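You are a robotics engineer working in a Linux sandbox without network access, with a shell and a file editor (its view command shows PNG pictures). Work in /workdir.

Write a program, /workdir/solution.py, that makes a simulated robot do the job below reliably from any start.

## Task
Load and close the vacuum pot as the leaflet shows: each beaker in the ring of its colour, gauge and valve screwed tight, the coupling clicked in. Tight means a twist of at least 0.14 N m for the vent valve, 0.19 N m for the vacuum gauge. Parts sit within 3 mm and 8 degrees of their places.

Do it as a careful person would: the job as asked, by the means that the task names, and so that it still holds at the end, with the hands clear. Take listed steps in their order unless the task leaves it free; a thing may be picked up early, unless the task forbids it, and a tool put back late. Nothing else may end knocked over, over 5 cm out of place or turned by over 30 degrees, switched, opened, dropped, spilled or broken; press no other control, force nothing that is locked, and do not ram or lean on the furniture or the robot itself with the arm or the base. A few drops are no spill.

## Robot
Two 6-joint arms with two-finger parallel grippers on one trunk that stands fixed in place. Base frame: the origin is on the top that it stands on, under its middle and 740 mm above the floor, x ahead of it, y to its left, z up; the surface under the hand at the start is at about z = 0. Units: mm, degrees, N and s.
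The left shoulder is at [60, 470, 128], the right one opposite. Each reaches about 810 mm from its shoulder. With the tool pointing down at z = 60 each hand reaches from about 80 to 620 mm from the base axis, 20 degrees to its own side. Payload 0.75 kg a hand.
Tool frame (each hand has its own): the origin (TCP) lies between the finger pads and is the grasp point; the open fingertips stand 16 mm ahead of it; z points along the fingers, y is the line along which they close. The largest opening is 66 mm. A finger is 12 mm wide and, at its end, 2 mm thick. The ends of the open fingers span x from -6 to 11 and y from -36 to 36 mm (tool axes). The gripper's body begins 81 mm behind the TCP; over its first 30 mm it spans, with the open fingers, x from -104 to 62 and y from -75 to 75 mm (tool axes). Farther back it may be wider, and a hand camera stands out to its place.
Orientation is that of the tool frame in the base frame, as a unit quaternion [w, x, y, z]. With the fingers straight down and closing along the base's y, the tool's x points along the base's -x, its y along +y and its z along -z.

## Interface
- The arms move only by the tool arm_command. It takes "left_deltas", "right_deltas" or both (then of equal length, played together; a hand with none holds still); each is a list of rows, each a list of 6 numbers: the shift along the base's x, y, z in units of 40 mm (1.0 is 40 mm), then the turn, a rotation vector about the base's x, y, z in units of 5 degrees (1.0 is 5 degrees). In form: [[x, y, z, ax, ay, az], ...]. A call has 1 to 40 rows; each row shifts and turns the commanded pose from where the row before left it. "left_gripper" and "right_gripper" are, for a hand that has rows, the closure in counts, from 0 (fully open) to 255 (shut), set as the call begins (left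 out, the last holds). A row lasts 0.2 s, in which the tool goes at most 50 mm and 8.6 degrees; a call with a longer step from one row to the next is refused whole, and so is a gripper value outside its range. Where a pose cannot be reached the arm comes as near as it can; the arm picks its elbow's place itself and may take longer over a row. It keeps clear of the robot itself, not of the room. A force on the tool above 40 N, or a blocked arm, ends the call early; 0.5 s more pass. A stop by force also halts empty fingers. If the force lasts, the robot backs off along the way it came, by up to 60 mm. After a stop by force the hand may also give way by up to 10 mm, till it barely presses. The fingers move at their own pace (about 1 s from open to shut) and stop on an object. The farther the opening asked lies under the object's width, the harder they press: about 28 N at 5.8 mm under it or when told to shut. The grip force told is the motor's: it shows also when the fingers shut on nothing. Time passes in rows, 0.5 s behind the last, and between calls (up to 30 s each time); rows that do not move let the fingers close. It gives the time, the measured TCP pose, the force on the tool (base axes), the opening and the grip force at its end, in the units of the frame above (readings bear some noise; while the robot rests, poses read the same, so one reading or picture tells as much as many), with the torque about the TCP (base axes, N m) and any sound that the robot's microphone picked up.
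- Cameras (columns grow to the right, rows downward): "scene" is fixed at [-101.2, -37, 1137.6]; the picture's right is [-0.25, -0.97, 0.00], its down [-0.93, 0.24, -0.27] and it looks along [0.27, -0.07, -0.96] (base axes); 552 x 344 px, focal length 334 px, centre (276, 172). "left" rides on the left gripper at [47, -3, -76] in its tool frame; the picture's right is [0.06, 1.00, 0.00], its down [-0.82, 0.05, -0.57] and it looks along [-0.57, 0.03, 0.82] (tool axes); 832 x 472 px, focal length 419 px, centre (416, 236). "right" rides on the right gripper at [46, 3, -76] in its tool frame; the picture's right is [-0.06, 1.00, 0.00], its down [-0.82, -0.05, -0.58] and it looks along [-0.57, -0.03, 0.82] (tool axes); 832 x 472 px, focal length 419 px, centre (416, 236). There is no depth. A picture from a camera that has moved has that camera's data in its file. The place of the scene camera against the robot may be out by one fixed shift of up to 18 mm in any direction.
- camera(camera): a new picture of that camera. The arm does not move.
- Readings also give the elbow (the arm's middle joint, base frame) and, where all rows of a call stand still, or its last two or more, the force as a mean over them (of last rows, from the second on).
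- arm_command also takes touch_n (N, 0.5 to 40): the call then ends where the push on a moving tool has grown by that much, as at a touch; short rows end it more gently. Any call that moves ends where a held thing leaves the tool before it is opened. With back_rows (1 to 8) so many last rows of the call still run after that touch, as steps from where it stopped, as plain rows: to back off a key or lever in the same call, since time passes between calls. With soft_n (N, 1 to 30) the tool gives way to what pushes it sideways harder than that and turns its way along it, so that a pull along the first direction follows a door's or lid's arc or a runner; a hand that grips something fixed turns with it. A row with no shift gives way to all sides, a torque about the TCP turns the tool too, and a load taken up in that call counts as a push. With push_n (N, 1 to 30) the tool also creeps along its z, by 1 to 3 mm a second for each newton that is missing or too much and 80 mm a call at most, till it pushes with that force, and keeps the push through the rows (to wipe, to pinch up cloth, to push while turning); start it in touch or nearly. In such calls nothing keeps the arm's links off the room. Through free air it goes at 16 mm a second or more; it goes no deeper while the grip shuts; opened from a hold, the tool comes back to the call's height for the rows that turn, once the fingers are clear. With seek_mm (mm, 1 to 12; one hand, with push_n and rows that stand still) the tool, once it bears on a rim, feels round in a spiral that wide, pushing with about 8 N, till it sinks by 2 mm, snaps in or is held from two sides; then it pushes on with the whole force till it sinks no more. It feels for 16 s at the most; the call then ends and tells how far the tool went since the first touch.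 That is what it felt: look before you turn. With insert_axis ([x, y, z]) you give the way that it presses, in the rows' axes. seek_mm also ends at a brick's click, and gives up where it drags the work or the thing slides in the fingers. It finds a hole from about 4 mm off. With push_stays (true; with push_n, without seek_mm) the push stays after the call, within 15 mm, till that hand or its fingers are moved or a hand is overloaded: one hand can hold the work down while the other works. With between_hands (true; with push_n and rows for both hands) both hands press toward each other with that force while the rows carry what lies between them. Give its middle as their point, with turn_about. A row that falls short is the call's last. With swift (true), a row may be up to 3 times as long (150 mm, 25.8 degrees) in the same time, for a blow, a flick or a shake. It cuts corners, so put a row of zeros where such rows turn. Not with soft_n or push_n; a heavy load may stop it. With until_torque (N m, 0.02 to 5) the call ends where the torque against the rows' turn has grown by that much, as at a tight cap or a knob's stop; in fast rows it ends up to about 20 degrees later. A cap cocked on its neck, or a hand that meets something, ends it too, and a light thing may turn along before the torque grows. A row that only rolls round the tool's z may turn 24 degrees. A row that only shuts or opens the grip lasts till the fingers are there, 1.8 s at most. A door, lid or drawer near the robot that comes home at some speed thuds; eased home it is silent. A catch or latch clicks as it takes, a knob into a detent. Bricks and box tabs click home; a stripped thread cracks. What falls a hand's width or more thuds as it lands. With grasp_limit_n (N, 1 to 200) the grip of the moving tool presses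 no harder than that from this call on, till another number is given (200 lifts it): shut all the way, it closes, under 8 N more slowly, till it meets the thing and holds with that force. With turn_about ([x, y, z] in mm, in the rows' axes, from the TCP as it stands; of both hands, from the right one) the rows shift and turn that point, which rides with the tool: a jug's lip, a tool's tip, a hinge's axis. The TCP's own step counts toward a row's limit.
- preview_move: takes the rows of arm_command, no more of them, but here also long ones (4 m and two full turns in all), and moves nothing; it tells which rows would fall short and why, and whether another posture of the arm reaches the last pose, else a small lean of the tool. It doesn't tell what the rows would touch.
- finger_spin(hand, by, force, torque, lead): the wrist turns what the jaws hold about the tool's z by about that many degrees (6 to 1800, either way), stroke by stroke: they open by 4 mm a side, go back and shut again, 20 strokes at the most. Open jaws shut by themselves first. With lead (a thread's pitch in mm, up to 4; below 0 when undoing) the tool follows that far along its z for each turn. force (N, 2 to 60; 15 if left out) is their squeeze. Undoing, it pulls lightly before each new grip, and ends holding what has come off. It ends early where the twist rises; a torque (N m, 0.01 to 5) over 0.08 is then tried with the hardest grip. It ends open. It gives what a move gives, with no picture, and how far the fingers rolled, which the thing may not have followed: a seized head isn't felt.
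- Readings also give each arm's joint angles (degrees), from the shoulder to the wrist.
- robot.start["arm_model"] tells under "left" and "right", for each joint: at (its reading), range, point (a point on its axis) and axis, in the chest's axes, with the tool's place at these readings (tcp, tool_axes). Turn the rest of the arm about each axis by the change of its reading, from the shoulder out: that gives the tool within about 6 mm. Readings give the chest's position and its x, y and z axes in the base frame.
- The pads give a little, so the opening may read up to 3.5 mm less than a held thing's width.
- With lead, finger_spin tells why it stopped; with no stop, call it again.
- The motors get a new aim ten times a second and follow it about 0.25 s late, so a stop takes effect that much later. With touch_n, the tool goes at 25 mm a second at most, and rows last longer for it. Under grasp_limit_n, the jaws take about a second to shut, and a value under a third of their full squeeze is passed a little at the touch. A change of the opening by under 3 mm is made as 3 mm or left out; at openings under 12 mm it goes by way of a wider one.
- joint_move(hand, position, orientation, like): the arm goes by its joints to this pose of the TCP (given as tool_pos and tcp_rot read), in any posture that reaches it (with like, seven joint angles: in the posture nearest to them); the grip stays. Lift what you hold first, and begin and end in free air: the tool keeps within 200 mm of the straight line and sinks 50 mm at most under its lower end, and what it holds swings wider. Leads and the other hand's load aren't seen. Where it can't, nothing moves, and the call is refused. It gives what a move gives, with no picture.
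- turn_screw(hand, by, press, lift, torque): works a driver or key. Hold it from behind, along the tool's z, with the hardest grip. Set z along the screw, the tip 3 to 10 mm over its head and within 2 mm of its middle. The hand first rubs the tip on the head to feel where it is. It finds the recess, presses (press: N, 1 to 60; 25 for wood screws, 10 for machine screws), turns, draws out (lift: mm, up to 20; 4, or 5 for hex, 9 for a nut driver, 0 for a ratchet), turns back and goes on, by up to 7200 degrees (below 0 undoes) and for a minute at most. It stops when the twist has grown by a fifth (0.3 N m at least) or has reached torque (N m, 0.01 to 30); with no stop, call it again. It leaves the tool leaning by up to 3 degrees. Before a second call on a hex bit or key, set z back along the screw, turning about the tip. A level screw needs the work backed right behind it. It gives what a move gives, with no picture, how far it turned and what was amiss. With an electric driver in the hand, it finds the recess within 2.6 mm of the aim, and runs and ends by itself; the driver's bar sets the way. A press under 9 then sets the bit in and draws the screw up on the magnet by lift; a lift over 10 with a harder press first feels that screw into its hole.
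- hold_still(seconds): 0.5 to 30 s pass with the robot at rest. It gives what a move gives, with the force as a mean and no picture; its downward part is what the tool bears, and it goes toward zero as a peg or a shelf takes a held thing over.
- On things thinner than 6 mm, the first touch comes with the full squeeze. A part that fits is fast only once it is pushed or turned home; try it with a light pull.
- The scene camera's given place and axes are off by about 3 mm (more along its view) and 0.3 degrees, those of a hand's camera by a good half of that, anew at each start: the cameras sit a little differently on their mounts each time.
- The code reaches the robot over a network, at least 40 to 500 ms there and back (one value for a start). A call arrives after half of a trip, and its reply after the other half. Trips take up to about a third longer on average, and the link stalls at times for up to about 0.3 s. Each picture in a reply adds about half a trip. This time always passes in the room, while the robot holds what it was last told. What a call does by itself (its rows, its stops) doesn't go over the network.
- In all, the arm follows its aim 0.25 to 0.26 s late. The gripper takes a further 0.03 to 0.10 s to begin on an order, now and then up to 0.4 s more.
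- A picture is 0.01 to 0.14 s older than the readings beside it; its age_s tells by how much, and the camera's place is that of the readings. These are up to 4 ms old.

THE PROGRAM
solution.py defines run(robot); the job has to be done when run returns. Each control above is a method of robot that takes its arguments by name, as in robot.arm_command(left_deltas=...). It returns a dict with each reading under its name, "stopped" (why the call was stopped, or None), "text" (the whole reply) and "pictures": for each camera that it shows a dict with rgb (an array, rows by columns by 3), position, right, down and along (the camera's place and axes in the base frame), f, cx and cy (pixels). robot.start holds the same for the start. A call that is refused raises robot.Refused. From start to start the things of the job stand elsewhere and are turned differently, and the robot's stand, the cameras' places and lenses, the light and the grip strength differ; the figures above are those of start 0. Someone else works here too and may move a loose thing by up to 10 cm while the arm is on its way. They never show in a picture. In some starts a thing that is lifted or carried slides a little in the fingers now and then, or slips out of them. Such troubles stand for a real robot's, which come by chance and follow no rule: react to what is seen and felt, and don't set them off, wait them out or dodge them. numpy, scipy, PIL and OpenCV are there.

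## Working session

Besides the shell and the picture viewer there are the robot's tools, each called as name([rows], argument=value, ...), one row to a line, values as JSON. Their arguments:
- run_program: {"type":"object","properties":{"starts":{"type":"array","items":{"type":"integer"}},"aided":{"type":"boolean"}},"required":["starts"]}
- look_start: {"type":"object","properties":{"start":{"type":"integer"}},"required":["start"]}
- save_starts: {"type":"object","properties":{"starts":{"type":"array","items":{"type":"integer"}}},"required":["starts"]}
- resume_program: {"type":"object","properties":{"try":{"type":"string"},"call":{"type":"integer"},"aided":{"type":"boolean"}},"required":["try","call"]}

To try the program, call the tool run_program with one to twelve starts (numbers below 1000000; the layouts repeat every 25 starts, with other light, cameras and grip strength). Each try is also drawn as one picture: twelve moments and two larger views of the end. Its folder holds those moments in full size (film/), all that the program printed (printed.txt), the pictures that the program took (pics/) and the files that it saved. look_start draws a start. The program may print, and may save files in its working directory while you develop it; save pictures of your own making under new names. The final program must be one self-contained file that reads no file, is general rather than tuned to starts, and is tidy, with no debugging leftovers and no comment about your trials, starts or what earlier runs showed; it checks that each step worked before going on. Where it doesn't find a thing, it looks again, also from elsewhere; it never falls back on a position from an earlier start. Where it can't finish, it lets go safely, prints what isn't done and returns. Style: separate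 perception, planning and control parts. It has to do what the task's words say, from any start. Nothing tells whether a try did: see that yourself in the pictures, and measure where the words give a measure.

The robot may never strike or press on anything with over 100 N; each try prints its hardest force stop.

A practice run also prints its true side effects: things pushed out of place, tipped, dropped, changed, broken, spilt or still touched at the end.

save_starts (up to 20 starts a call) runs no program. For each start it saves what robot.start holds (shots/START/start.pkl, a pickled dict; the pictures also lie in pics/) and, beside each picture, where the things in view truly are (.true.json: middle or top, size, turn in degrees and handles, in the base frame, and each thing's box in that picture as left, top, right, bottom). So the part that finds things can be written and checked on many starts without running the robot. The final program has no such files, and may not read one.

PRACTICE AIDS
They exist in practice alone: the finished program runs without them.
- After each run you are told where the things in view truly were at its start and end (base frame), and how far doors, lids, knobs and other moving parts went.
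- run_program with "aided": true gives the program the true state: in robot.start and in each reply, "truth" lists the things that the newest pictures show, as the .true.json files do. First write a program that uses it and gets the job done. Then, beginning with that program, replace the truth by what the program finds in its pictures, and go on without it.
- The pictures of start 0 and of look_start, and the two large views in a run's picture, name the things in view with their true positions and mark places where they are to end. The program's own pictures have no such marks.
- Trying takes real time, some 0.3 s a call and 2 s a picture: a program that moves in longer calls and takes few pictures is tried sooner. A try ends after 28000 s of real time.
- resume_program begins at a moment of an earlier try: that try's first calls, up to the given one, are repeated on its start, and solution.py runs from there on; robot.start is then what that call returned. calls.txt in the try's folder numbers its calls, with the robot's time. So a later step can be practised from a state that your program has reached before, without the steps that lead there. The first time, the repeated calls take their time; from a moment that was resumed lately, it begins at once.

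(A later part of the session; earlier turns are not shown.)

run_program(starts=[226,227], aided=false)

```text
start 226: the program ran to its end; ended at 1302 s after 1119 calls; force stops 0; side effects: none; picture: runs/073_start226/film.png
truly, at the start (base frame, mm): vacuum pot middle [185.0, -24.0, 37.0], turned -87.0 degrees; beaker carrier middle [80.0, 187.0, 37.0], turned -90.0 degrees; red resin beaker middle [236.0, -311.0, 34.0], turned -90.0 degrees; red resin beaker middle [236.0, -239.0, 34.0], turned -90.0 degrees; grey resin beaker middle [164.0, -239.0, 34.0], turned -90.0 degrees; white resin beaker middle [164.0, -311.0, 34.0], turned -90.0 degrees; sealing ring middle [200.0, -275.0, 14.0], turned -90.0 degrees; acrylic lid middle [219.0, 305.0, 30.0], turned -90.0 degrees; vacuum gauge middle [35.0, -265.0, 36.0], turned -90.0 degrees; vent valve middle [35.0, -190.0, 36.0], turned -90.0 degrees; hose coupling middle [35.0, -340.0, 37.0], turned -90.0 degrees; vacuum lid board middle [158.0, 255.0, 4.0], turned -90.0 degrees; beaker board middle [150.0, -275.0, 13.0], turned -90.0 degrees
truly, at the end (base frame, mm): vacuum pot middle [185.0, -24.0, 37.0], turned -87.0 degrees; beaker carrier middle [186.0, -23.0, 37.0], turned -87.0 degrees; red resin beaker middle [156.0, -55.0, 38.0], turned -78.0 degrees; red resin beaker middle [214.0, 10.0, 38.0], turned -87.0 degrees; grey resin beaker middle [218.0, -51.0, 38.0], turned -18.0 degrees; white resin beaker middle [154.0, 5.0, 38.0], turned -8.0 degrees; sealing ring middle [184.0, -23.0, 75.0], turned -87.0 degrees; acrylic lid middle [184.0, -25.0, 90.0], turned -89.0 degrees; vacuum gauge middle [184.0, -25.0, 123.0], turned -17.0 degrees; vent valve middle [183.0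, 35.0, 123.0], turned -24.0 degrees; hose coupling middle [186.0, -85.0, 124.0], turned -102.0 degrees; beaker board middle [150.0, -277.0, 13.0], turned -90.0 degrees; vacuum lid board middle [158.0, 255.0, 4.0], turned -90.0 degrees; vacuum pot leaflet middle [443.0, -22.0, 133.0], turned -88.0 degrees
The vacuum pot is loaded and closed.

start 227: the program ran to its end; ended at 1430 s after 998 calls; force stops 0; side effects: none; picture: runs/073_start227/film.png
truly, at the start (base frame, mm): vacuum pot middle [183.0, -25.0, 37.0], turned -90.0 degrees; beaker carrier middle [68.0, 172.0, 37.0], turned -90.0 degrees; red resin beaker middle [233.0, -311.0, 34.0], turned -90.0 degrees; red resin beaker middle [234.0, -239.0, 34.0], turned -90.0 degrees; grey resin beaker middle [162.0, -239.0, 34.0], turned -90.0 degrees; white resin beaker middle [161.0, -311.0, 34.0], turned -90.0 degrees; sealing ring middle [198.0, -275.0, 14.0], turned -90.0 degrees; acrylic lid middle [205.0, 291.0, 30.0], turned -90.0 degrees; vacuum gauge middle [33.0, -264.0, 36.0], turned -90.0 degrees; vent valve middle [33.0, -189.0, 36.0], turned -90.0 degrees; hose coupling middle [32.0, -339.0, 37.0], turned -90.0 degrees; beaker board middle [148.0, -274.0, 13.0], turned -90.0 degrees; vacuum lid board middle [145.0, 240.0, 4.0], turned -90.0 degrees; vacuum pot leaflet middle [436.0, -41.0, 133.0], turned -92.0 degrees
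truly, at the end (base frame, mm): vacuum pot middle [183.0, -24.0, 37.0], turned -90.0 degrees; beaker carrier middle [183.0, -25.0, 37.0], turned -90.0 degrees; red resin beaker middle [213.0, 6.0, 38.0], turned -87.0 degrees; red resin beaker middle [153.0, -55.0, 38.0], turned -98.0 degrees; grey resin beaker middle [214.0, -55.0, 38.0], turned -23.0 degrees; white resin beaker middle [153.0, 7.0, 38.0], turned -13.0 degrees; sealing ring middle [183.0, -25.0, 75.0], turned -88.0 degrees; acrylic lid middle [183.0, -24.0, 90.0], turned -91.0 degrees; vacuum gauge middle [183.0, -24.0, 123.0], turned -17.0 degrees; vent valve middle [185.0, 36.0, 123.0], turned -36.0 degrees; hose coupling middle [182.0, -84.0, 124.0], turned -104.0 degrees; beaker board middle [147.0, -276.0, 13.0], turned -90.0 degrees; vacuum lid board middle [145.0, 240.0, 4.0], turned -90.0 degrees; vacuum pot leaflet middle [436.0, -41.0, 133.0], turned -92.0 degrees
The vacuum pot is loaded and closed.
```

run_program(starts=[228,229,230,231], aided=false)

```text
start 228: the program ran to its end; ended at 1212 s after 1053 calls; force stops 0; side effects: none; picture: runs/074_start228/film.png
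truly, at the start (base frame, mm): vacuum pot middle [219.0, -10.0, 37.0], turned -88.0 degrees; beaker carrier middle [67.0, 190.0, 37.0], turned -90.0 degrees; red resin beaker middle [236.0, -311.0, 34.0], turned -90.0 degrees; red resin beaker middle [236.0, -239.0, 34.0], turned -90.0 degrees; grey resin beaker middle [164.0, -239.0, 34.0], turned -90.0 degrees; white resin beaker middle [164.0, -311.0, 34.0], turned -90.0 degrees; sealing ring middle [200.0, -275.0, 14.0], turned -90.0 degrees; acrylic lid middle [206.0, 308.0, 30.0], turned -90.0 degrees; vacuum gauge middle [35.0, -265.0, 36.0], turned -90.0 degrees; vent valve middle [35.0, -190.0, 36.0], turned -90.0 degrees; hose coupling middle [35.0, -340.0, 37.0], turned -90.0 degrees; beaker board middle [150.0, -275.0, 13.0], turned -90.0 degrees; vacuum lid board middle [145.0, 258.0, 4.0], turned -90.0 degrees
truly, at the end (base frame, mm): vacuum pot middle [219.0, -10.0, 37.0], turned -88.0 degrees; beaker carrier middle [220.0, -11.0, 37.0], turned -87.0 degrees; red resin beaker middle [192.0, -42.0, 38.0], turned -83.0 degrees; red resin beaker middle [250.0, 22.0, 38.0], turned -94.0 degrees; white resin beaker middle [188.0, 18.0, 38.0], turned -9.0 degrees; sealing ring middle [219.0, -11.0, 75.0], turned -86.0 degrees; acrylic lid middle [219.0, -11.0, 90.0], turned -91.0 degrees; vacuum gauge middle [219.0, -11.0, 123.0], turned 2.0 degrees; vent valve middle [220.0, 49.0, 123.0], turned -42.0 degrees; hose coupling middle [219.0, -71.0, 124.0], turned -108.0 degrees; beaker board middle [150.0, -276.0, 13.0], turned -90.0 degrees; vacuum lid board middle [145.0, 258.0, 4.0], turned -90.0 degrees; vacuum pot leaflet middle [432.0, 13.0, 133.0], turned -91.0 degrees
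Setback: the lid is not where it was.
The vacuum pot is loaded and closed.

start 229: the program ran to its end; ended at 1361 s after 1114 calls; force stops 0; side effects: none; picture: runs/074_start229/film.png
truly, at the start (base frame, mm): vacuum pot middle [180.0, -20.0, 37.0], turned -90.0 degrees; beaker carrier middle [62.0, 187.0, 37.0], turned -91.0 degrees; red resin beaker middle [240.0, -299.0, 34.0], turned -89.0 degrees; red resin beaker middle [239.0, -227.0, 34.0], turned -89.0 degrees; grey resin beaker middle [167.0, -229.0, 34.0], turned -89.0 degrees; white resin beaker middle [168.0, -301.0, 34.0], turned -89.0 degrees; sealing ring middle [203.0, -264.0, 14.0], turned -89.0 degrees; acrylic lid middle [202.0, 302.0, 30.0], turned -91.0 degrees; vacuum gauge middle [38.0, -256.0, 36.0], turned -89.0 degrees; vent valve middle [37.0, -181.0, 36.0], turned -89.0 degrees; hose coupling middle [39.0, -331.0, 37.0], turned -89.0 degrees; beaker board middle [153.0, -265.0, 13.0], turned -89.0 degrees; vacuum pot leaflet middle [444.0, -50.0, 133.0], turned -89.0 degrees; vacuum lid board middle [141.0, 253.0, 4.0], turned -91.0 degrees
truly, at the end (base frame, mm): vacuum pot middle [180.0, -20.0, 37.0], turned -90.0 degrees; beaker carrier middle [181.0, -19.0, 37.0], turned -90.0 degrees; red resin beaker middle [211.0, 11.0, 38.0], turned -87.0 degrees; red resin beaker middle [150.0, -49.0, 38.0], turned -97.0 degrees; grey resin beaker middle [212.0, -48.0, 38.0], turned -20.0 degrees; white resin beaker middle [151.0, 11.0, 38.0], turned -16.0 degrees; sealing ring middle [181.0, -20.0, 75.0], turned -84.0 degrees; acrylic lid middle [180.0, -21.0, 90.0], turned -91.0 degrees; vacuum gauge middle [180.0, -21.0, 123.0], turned 1.0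 degrees; vent valve middle [181.0, 39.0, 123.0], turned -5.0 degrees; hose coupling middle [179.0, -81.0, 124.0], turned -97.0 degrees; beaker board middle [153.0, -265.0, 13.0], turned -89.0 degrees; vacuum lid board middle [141.0, 253.0, 4.0], turned -91.0 degrees; vacuum pot leaflet middle [444.0, -50.0, 133.0], turned -89.0 degrees
Setback: the carrier hangs askew in the fingers.
The vacuum pot is loaded and closed.

start 230: the program ran to its end; ended at 1178 s after 1057 calls; force stops 0; side effects: none; picture: runs/074_start230/film.png
truly, at the start (base frame, mm): vacuum pot middle [211.0, -21.0, 37.0], turned -90.0 degrees; beaker carrier middle [65.0, 177.0, 37.0], turned -87.0 degrees; red resin beaker middle [247.0, -302.0, 34.0], turned -90.0 degrees; red resin beaker middle [247.0, -230.0, 34.0], turned -90.0 degrees; grey resin beaker middle [175.0, -231.0, 34.0], turned -90.0 degrees; white resin beaker middle [175.0, -303.0, 34.0], turned -90.0 degrees; sealing ring middle [211.0, -267.0, 14.0], turned -90.0 degrees; acrylic lid middle [197.0, 302.0, 30.0], turned -87.0 degrees; vacuum gauge middle [46.0, -258.0, 36.0], turned -90.0 degrees; vent valve middle [46.0, -183.0, 36.0], turned -90.0 degrees; hose coupling middle [47.0, -333.0, 37.0], turned -90.0 degrees; beaker board middle [161.0, -267.0, 13.0], turned -90.0 degrees; vacuum pot leaflet middle [437.0, -44.0, 133.0], turned -90.0 degrees; vacuum lid board middle [139.0, 249.0, 4.0], turned -87.0 degrees
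truly, at the end (base frame, mm): vacuum pot middle [211.0, -21.0, 37.0], turned -90.0 degrees; beaker carrier middle [212.0, -21.0, 37.0], turned -90.0 degrees; red resin beaker middle [181.0, -51.0, 38.0], turned -85.0 degrees; red resin beaker middle [242.0, 10.0, 38.0], turned -97.0 degrees; grey resin beaker middle [243.0, -51.0, 38.0], turned -19.0 degrees; white resin beaker middle [183.0, 9.0, 38.0], turned -9.0 degrees; sealing ring middle [212.0, -22.0, 75.0], turned -86.0 degrees; acrylic lid middle [211.0, -23.0, 90.0], turned -92.0 degrees; vacuum gauge middle [211.0, -23.0, 123.0], turned -14.0 degrees; vent valve middle [213.0, 37.0, 123.0], turned -12.0 degrees; hose coupling middle [209.0, -83.0, 124.0], turned -100.0 degrees; beaker board middle [161.0, -267.0, 13.0], turned -90.0 degrees; vacuum lid board middle [139.0, 249.0, 4.0], turned -87.0 degrees; vacuum pot leaflet middle [437.0, -44.0, 133.0], turned -90.0 degrees
The vacuum pot is loaded and closed.

start 231: the program ran to its end; ended at 1581 s after 1225 calls; force stops 0; side effects: none; picture: runs/074_start231/film.png
truly, at the start (base frame, mm): vacuum pot middle [184.0, -25.0, 37.0], turned -92.0 degrees; beaker carrier middle [74.0, 184.0, 37.0], turned -92.0 degrees; red resin beaker middle [236.0, -311.0, 34.0], turned -90.0 degrees; red resin beaker middle [236.0, -239.0, 34.0], turned -90.0 degrees; grey resin beaker middle [164.0, -239.0, 34.0], turned -90.0 degrees; white resin beaker middle [164.0, -311.0, 34.0], turned -90.0 degrees; sealing ring middle [200.0, -275.0, 14.0], turned -90.0 degrees; acrylic lid middle [217.0, 296.0, 30.0], turned -92.0 degrees; vacuum gauge middle [35.0, -265.0, 36.0], turned -90.0 degrees; vent valve middle [35.0,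 -190.0, 36.0], turned -90.0 degrees; hose coupling middle [35.0, -340.0, 37.0], turned -90.0 degrees; beaker board middle [150.0, -275.0, 13.0], turned -90.0 degrees; vacuum lid board middle [155.0, 248.0, 4.0], turned -92.0 degrees
truly, at the end (base frame, mm): vacuum pot middle [184.0, -25.0, 37.0], turned -92.0 degrees; beaker carrier middle [186.0, -25.0, 37.0], turned -92.0 degrees; red resin beaker middle [219.0, 5.0, 38.0], turned -88.0 degrees; red resin beaker middle [154.0, -55.0, 38.0], turned -99.0 degrees; grey resin beaker middle [217.0, -56.0, 38.0], turned -23.0 degrees; white resin beaker middle [157.0, 6.0, 38.0], turned -16.0 degrees; sealing ring middle [185.0, -25.0, 75.0], turned -83.0 degrees; acrylic lid middle [184.0, -26.0, 90.0], turned -93.0 degrees; vacuum gauge middle [184.0, -26.0, 123.0], turned -18.0 degrees; vent valve middle [188.0, 34.0, 123.0], turned -13.0 degrees; hose coupling middle [180.0, -86.0, 124.0], turned -103.0 degrees; beaker board middle [150.0, -277.0, 13.0], turned -90.0 degrees; vacuum lid board middle [155.0, 248.0, 4.0], turned -92.0 degrees; vacuum pot leaflet middle [439.0, -14.0, 133.0], turned -89.0 degrees
Setback: the right arm was stopped in row 7 (right hand): the held thing left the tool; the commanded pose is now the measured one.
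Setback: the thread of the vent valve does not take.
The vacuum pot is loaded and closed.
```

View /workdir/runs/074_start228/film.png

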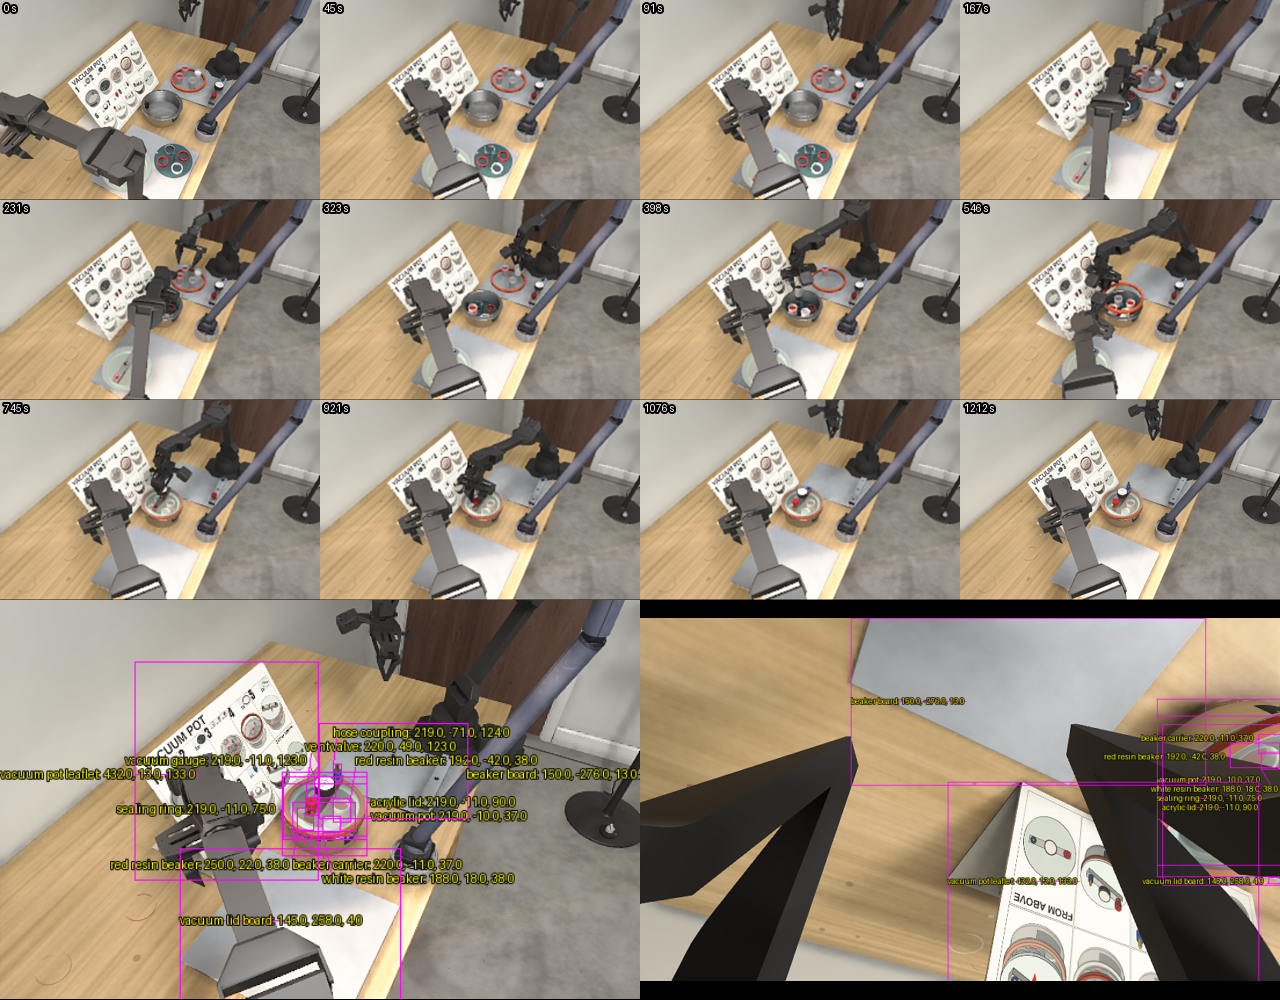

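```bash
cd /workdir; ls runs | tail -24 | tr '\n' ' '; echo; cmp solution.py /tmp/final_2.py && cmp solution.py runs/074_start231/solution.py && echo same; ls runs/074_start228 runs/074_start228/film; ls runs/074_start228/pics | grep png | wc -l; ls runs/074_start228/pics | grep png | tr '\n' ' ' | cut -c1-2600; echo; grep -n -i "left the tool\|thud" runs/074_start231/calls.txt | cut -c1-250
```

```text
068_start220 068_start221 068_start222 068_start223 068_start224 068_start225 070_start151 070_start152 070_start153 070_start154 071_start155 071_start156 071_start157 071_start158 072_start155 072_start156 072_start159 072_start160 073_start226 073_start227 074_start228 074_start229 074_start230 074_start231 
same
runs/074_start228:
calls.txt
film
film.png
pics
printed.txt
solution.py

runs/074_start228/film:
00_0s.png
01_45s.png
02_91s.png
03_167s.png
04_231s.png
05_323s.png
06_398s.png
07_546s.png
08_745s.png
09_921s.png
10_1076s.png
11_1212s.png
160
000_left.png 000_right.png 000_scene.png 006_left.png 011_left.png 016_left.png 019_left.png 023_left.png 026_left.png 030_left.png 033_left.png 039_right.png 044_right.png 048_right.png 052_right.png 055_right.png 059_right.png 062_right.png 066_right.png 079_left.png 084_left.png 088_left.png 095_left.png 097_right.png 1000_right.png 100_left.png 1010_left.png 1014_left.png 1018_left.png 101_right.png 1021_left.png 1024_left.png 1027_left.png 1030_left.png 1033_left.png 1038_right.png 1041_right.png 1044_right.png 1071_right.png 1079_right.png 1084_right.png 1100_right.png 1103_right.png 1106_right.png 114_left.png 115_right.png 119_left.png 120_right.png 124_left.png 125_right.png 146_left.png 147_right.png 152_left.png 153_right.png 159_left.png 160_right.png 179_left.png 180_right.png 183_left.png 184_right.png 203_left.png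 204_right.png 214_right.png 219_right.png 222_right.png 230_right.png 233_right.png 236_right.png 252_right.png 272_right.png 280_right.png 285_right.png 288_right.png 296_right.png 299_right.png 302_right.png 323_right.png 341_right.png 349_right.png 354_right.png 357_right.png 363_right.png 367_right.png 370_right.png 373_right.png 390_right.png 407_right.png 415_right.png 420_right.png 423_right.png 436_right.png 439_right.png 443_right.png 446_right.png 449_right.png 472_right.png 487_right.png 498_right.png 503_right.png 506_right.png 513_right.png 515_left.png 518_right.png 519_left.png 522_right.png 523_left.png 526_right.png 527_left.png 531_right.png 532_left.png 548_right.png 549_left.png 563_right.png 564_left.png 575_left.png 581_left.png 584_left.png 592_left.png 594_right.png 597_left.png 598_right.png 601_left.png 602_right.png 622_left.png 623_right.png 636_left.png 637_right.png 646_right.png 652_right.png 655_right.png 664_right.png 667_right.png 670_right.png 697_right.png 700_right.png 718_right.png 721_right.png 750_right.png 755_right.png 759_right.png 769_right.png 779_right.png 787_right.png 823_right.png 830_right.png 836_right.png 839_right.png 847_right.png 850_right.png 871_right.png 877_right.png 881_right.png 893_right.png 910_right.png 928_right.png 971_right.png 978_right.png 984_right.png 988_right.png 997_right.png 
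```

View /workdir/runs/074_start231/film.png

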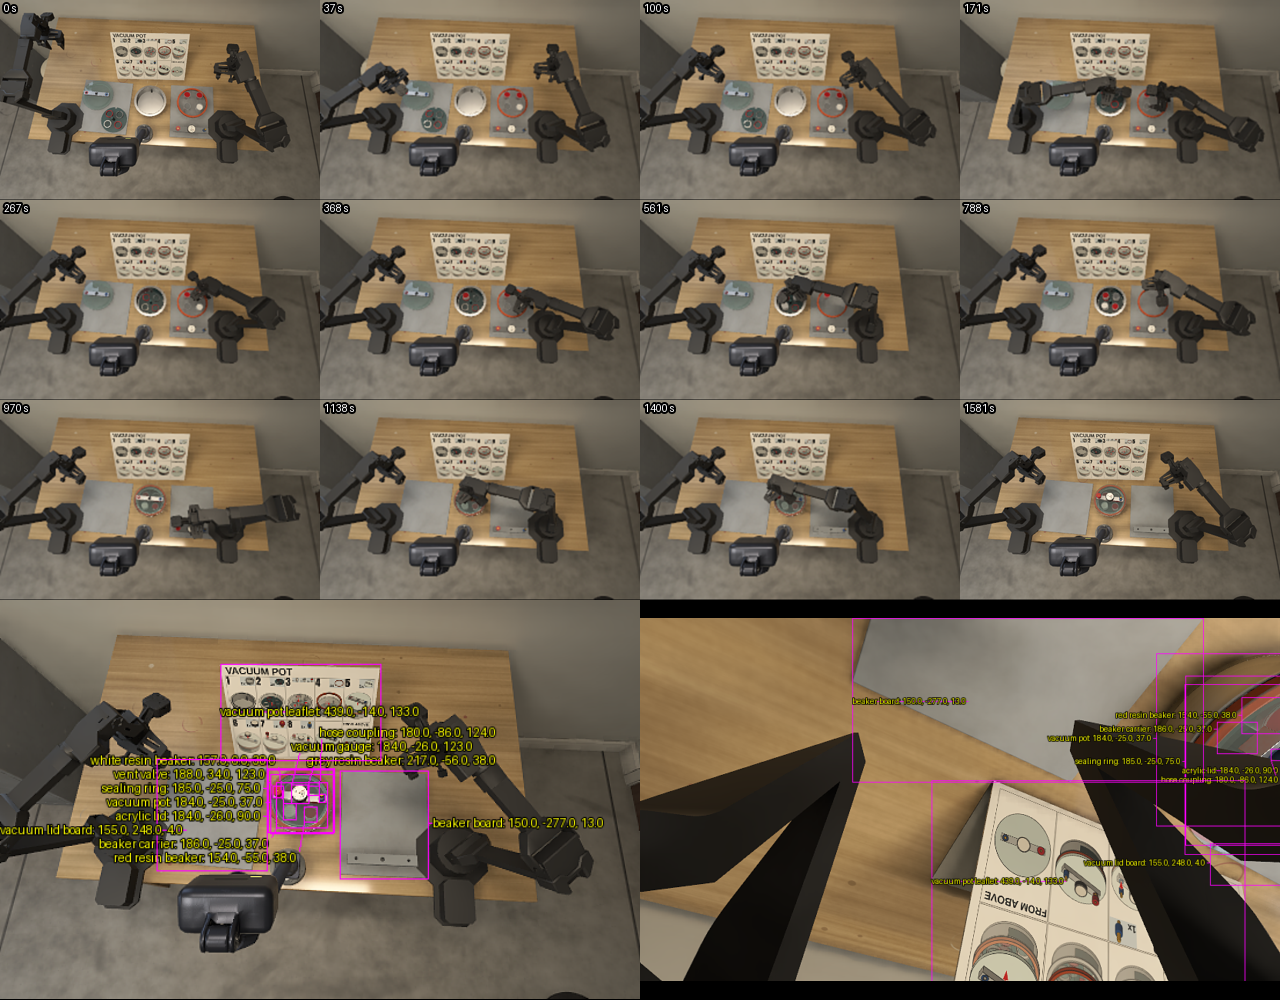

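```bash
cd /workdir; python - <<'E'
import cv2,numpy as np,glob,os,re
def L(r,n):
    im=cv2.imread(glob.glob(f'runs/{r}/pics/{n:03d}_*.png')[0])[::-1,::-1].copy(); cv2.putText(im,f'{r[-3:]} #{n}',(10,40),0,1.2,(0,255,255),2); return cv2.resize(im,None,fx=.6,fy=.6,interpolation=cv2.INTER_AREA)
ns=sorted(int(os.path.basename(f).split('_')[0]) for f in glob.glob('runs/074_start231/pics/*_right.png')); print([n for n in ns if 150<n<700])
A=[L('074_start228',n) for n in (407,487,527,1106)]
sel=[n for n in ns if n>200][:48:4]
A+=[L('074_start231',n) for n in sel]
cv2.imwrite('pics/v.png',np.vstack([np.hstack(A[i:i+4]) for i in range(0,16,4)]))
E
```

```text
[156, 160, 179, 189, 194, 198, 206, 210, 214, 221, 225, 228, 249, 268, 276, 281, 285, 295, 298, 308, 311, 316, 340, 357, 364, 370, 373, 381, 384, 390, 408, 413, 419, 422, 434, 442, 450, 454, 478, 497, 504, 509, 512, 520, 523, 526, 529, 558, 575, 586, 591, 595, 611, 615, 619, 622, 625, 628, 631, 634, 644, 649, 652, 660, 666, 670, 676, 691]
```

View /workdir/pics/v.png

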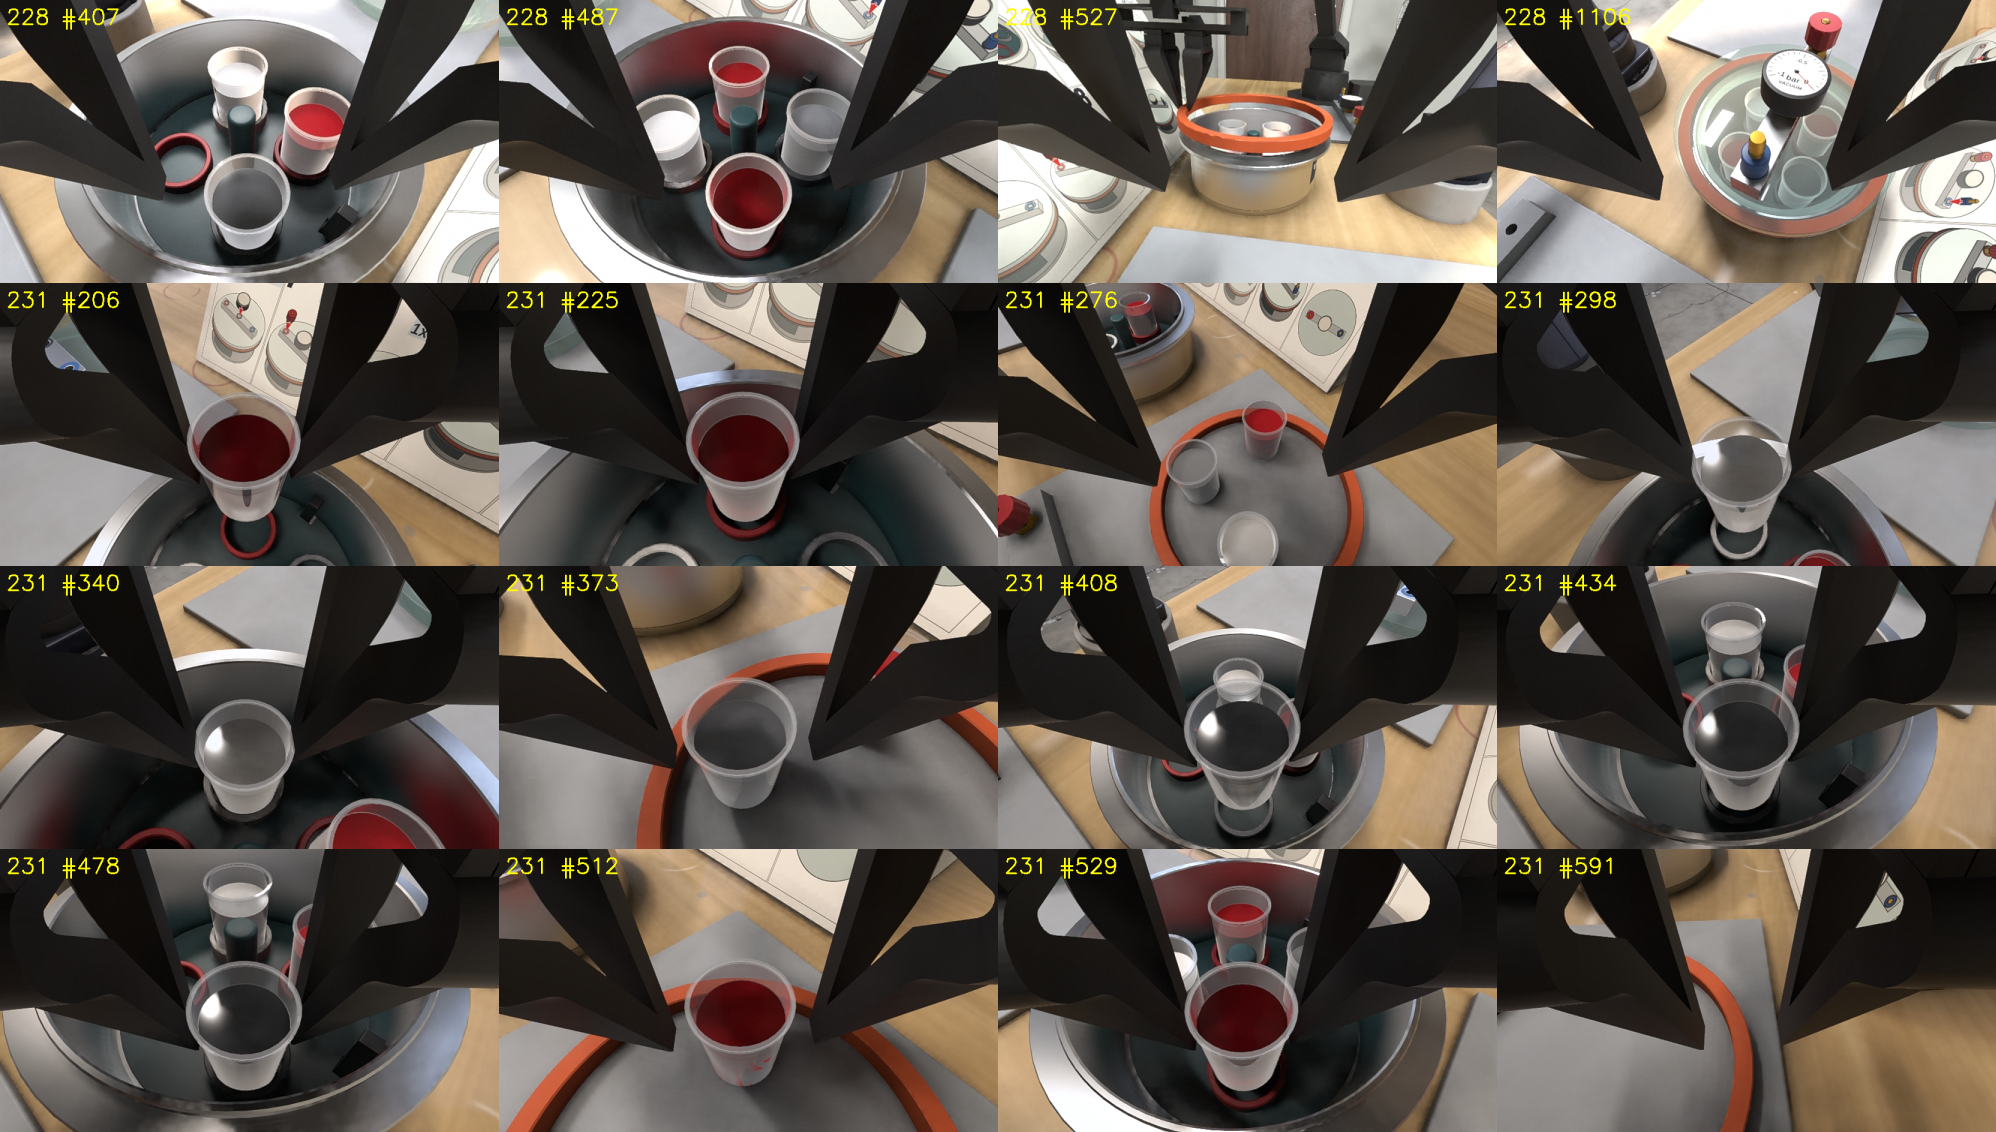

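```bash
cd /workdir; python - <<'E'
import cv2,numpy as np,glob
def L(n):
    im=cv2.imread(glob.glob(f'runs/074_start231/pics/{n:03d}_*.png')[0])[::-1,::-1].copy(); cv2.putText(im,f'#{n}',(10,40),0,1.2,(0,255,255),2); return cv2.resize(im,None,fx=.5,fy=.5,interpolation=cv2.INTER_AREA)
A=[L(n) for n in (575,595,611,619,622,652)]
cv2.imwrite('pics/v.png',np.vstack([np.hstack(A[i:i+3]) for i in (0,3)]))
E
sed -n 594,606p runs/074_start231/calls.txt | cut -c1-150; grep -c "#" solution.py; tail -12 solution.py; cmp solution.py /tmp/final_2.py && echo unchanged
```

```text
594 802.5 s arm_command
595 803.5 s arm_command
596 803.9 s camera
597 805.5 s arm_command
598 805.8 s preview_move
599 807.4 s arm_command
600 808.4 s arm_command
601 808.7 s camera
602 810.9 s arm_command
603 811.9 s arm_command
604 812.2 s camera
605 813.6 s arm_command
606 814.8 s arm_command
29
        self.verify()


def run(robot):
    job = Job(robot)
    try:
        job.run()
        print("The vacuum pot is loaded and closed.")
    except (Setback, ArithmeticError, ValueError, cv2.error) as failure:
        print(f"Giving up: {failure}. Not done:", ", ".join(part.thing.name for part in job.parts if not part.placed))
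    finally:
        job.withdraw()
unchanged
```

View /workdir/pics/v.png

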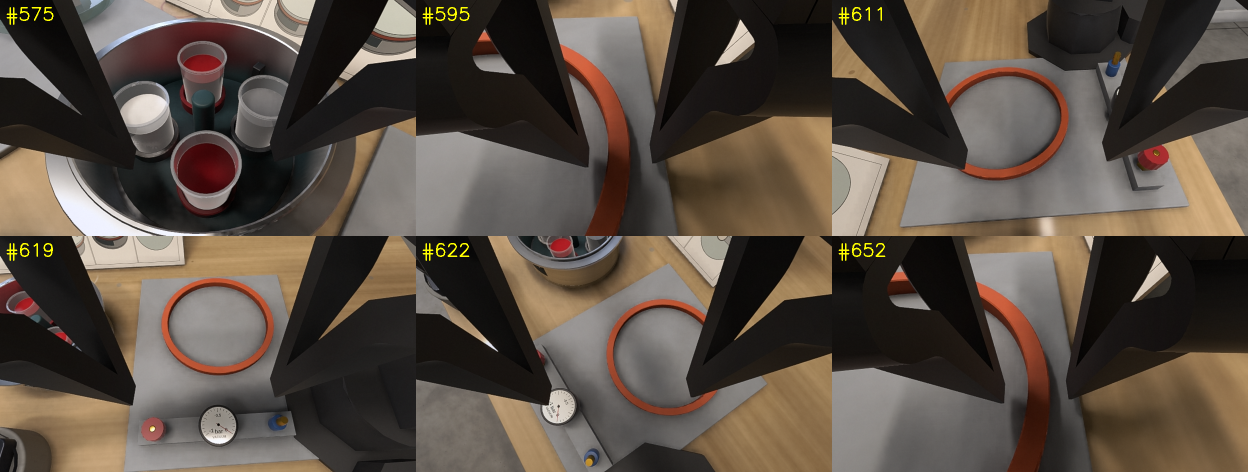

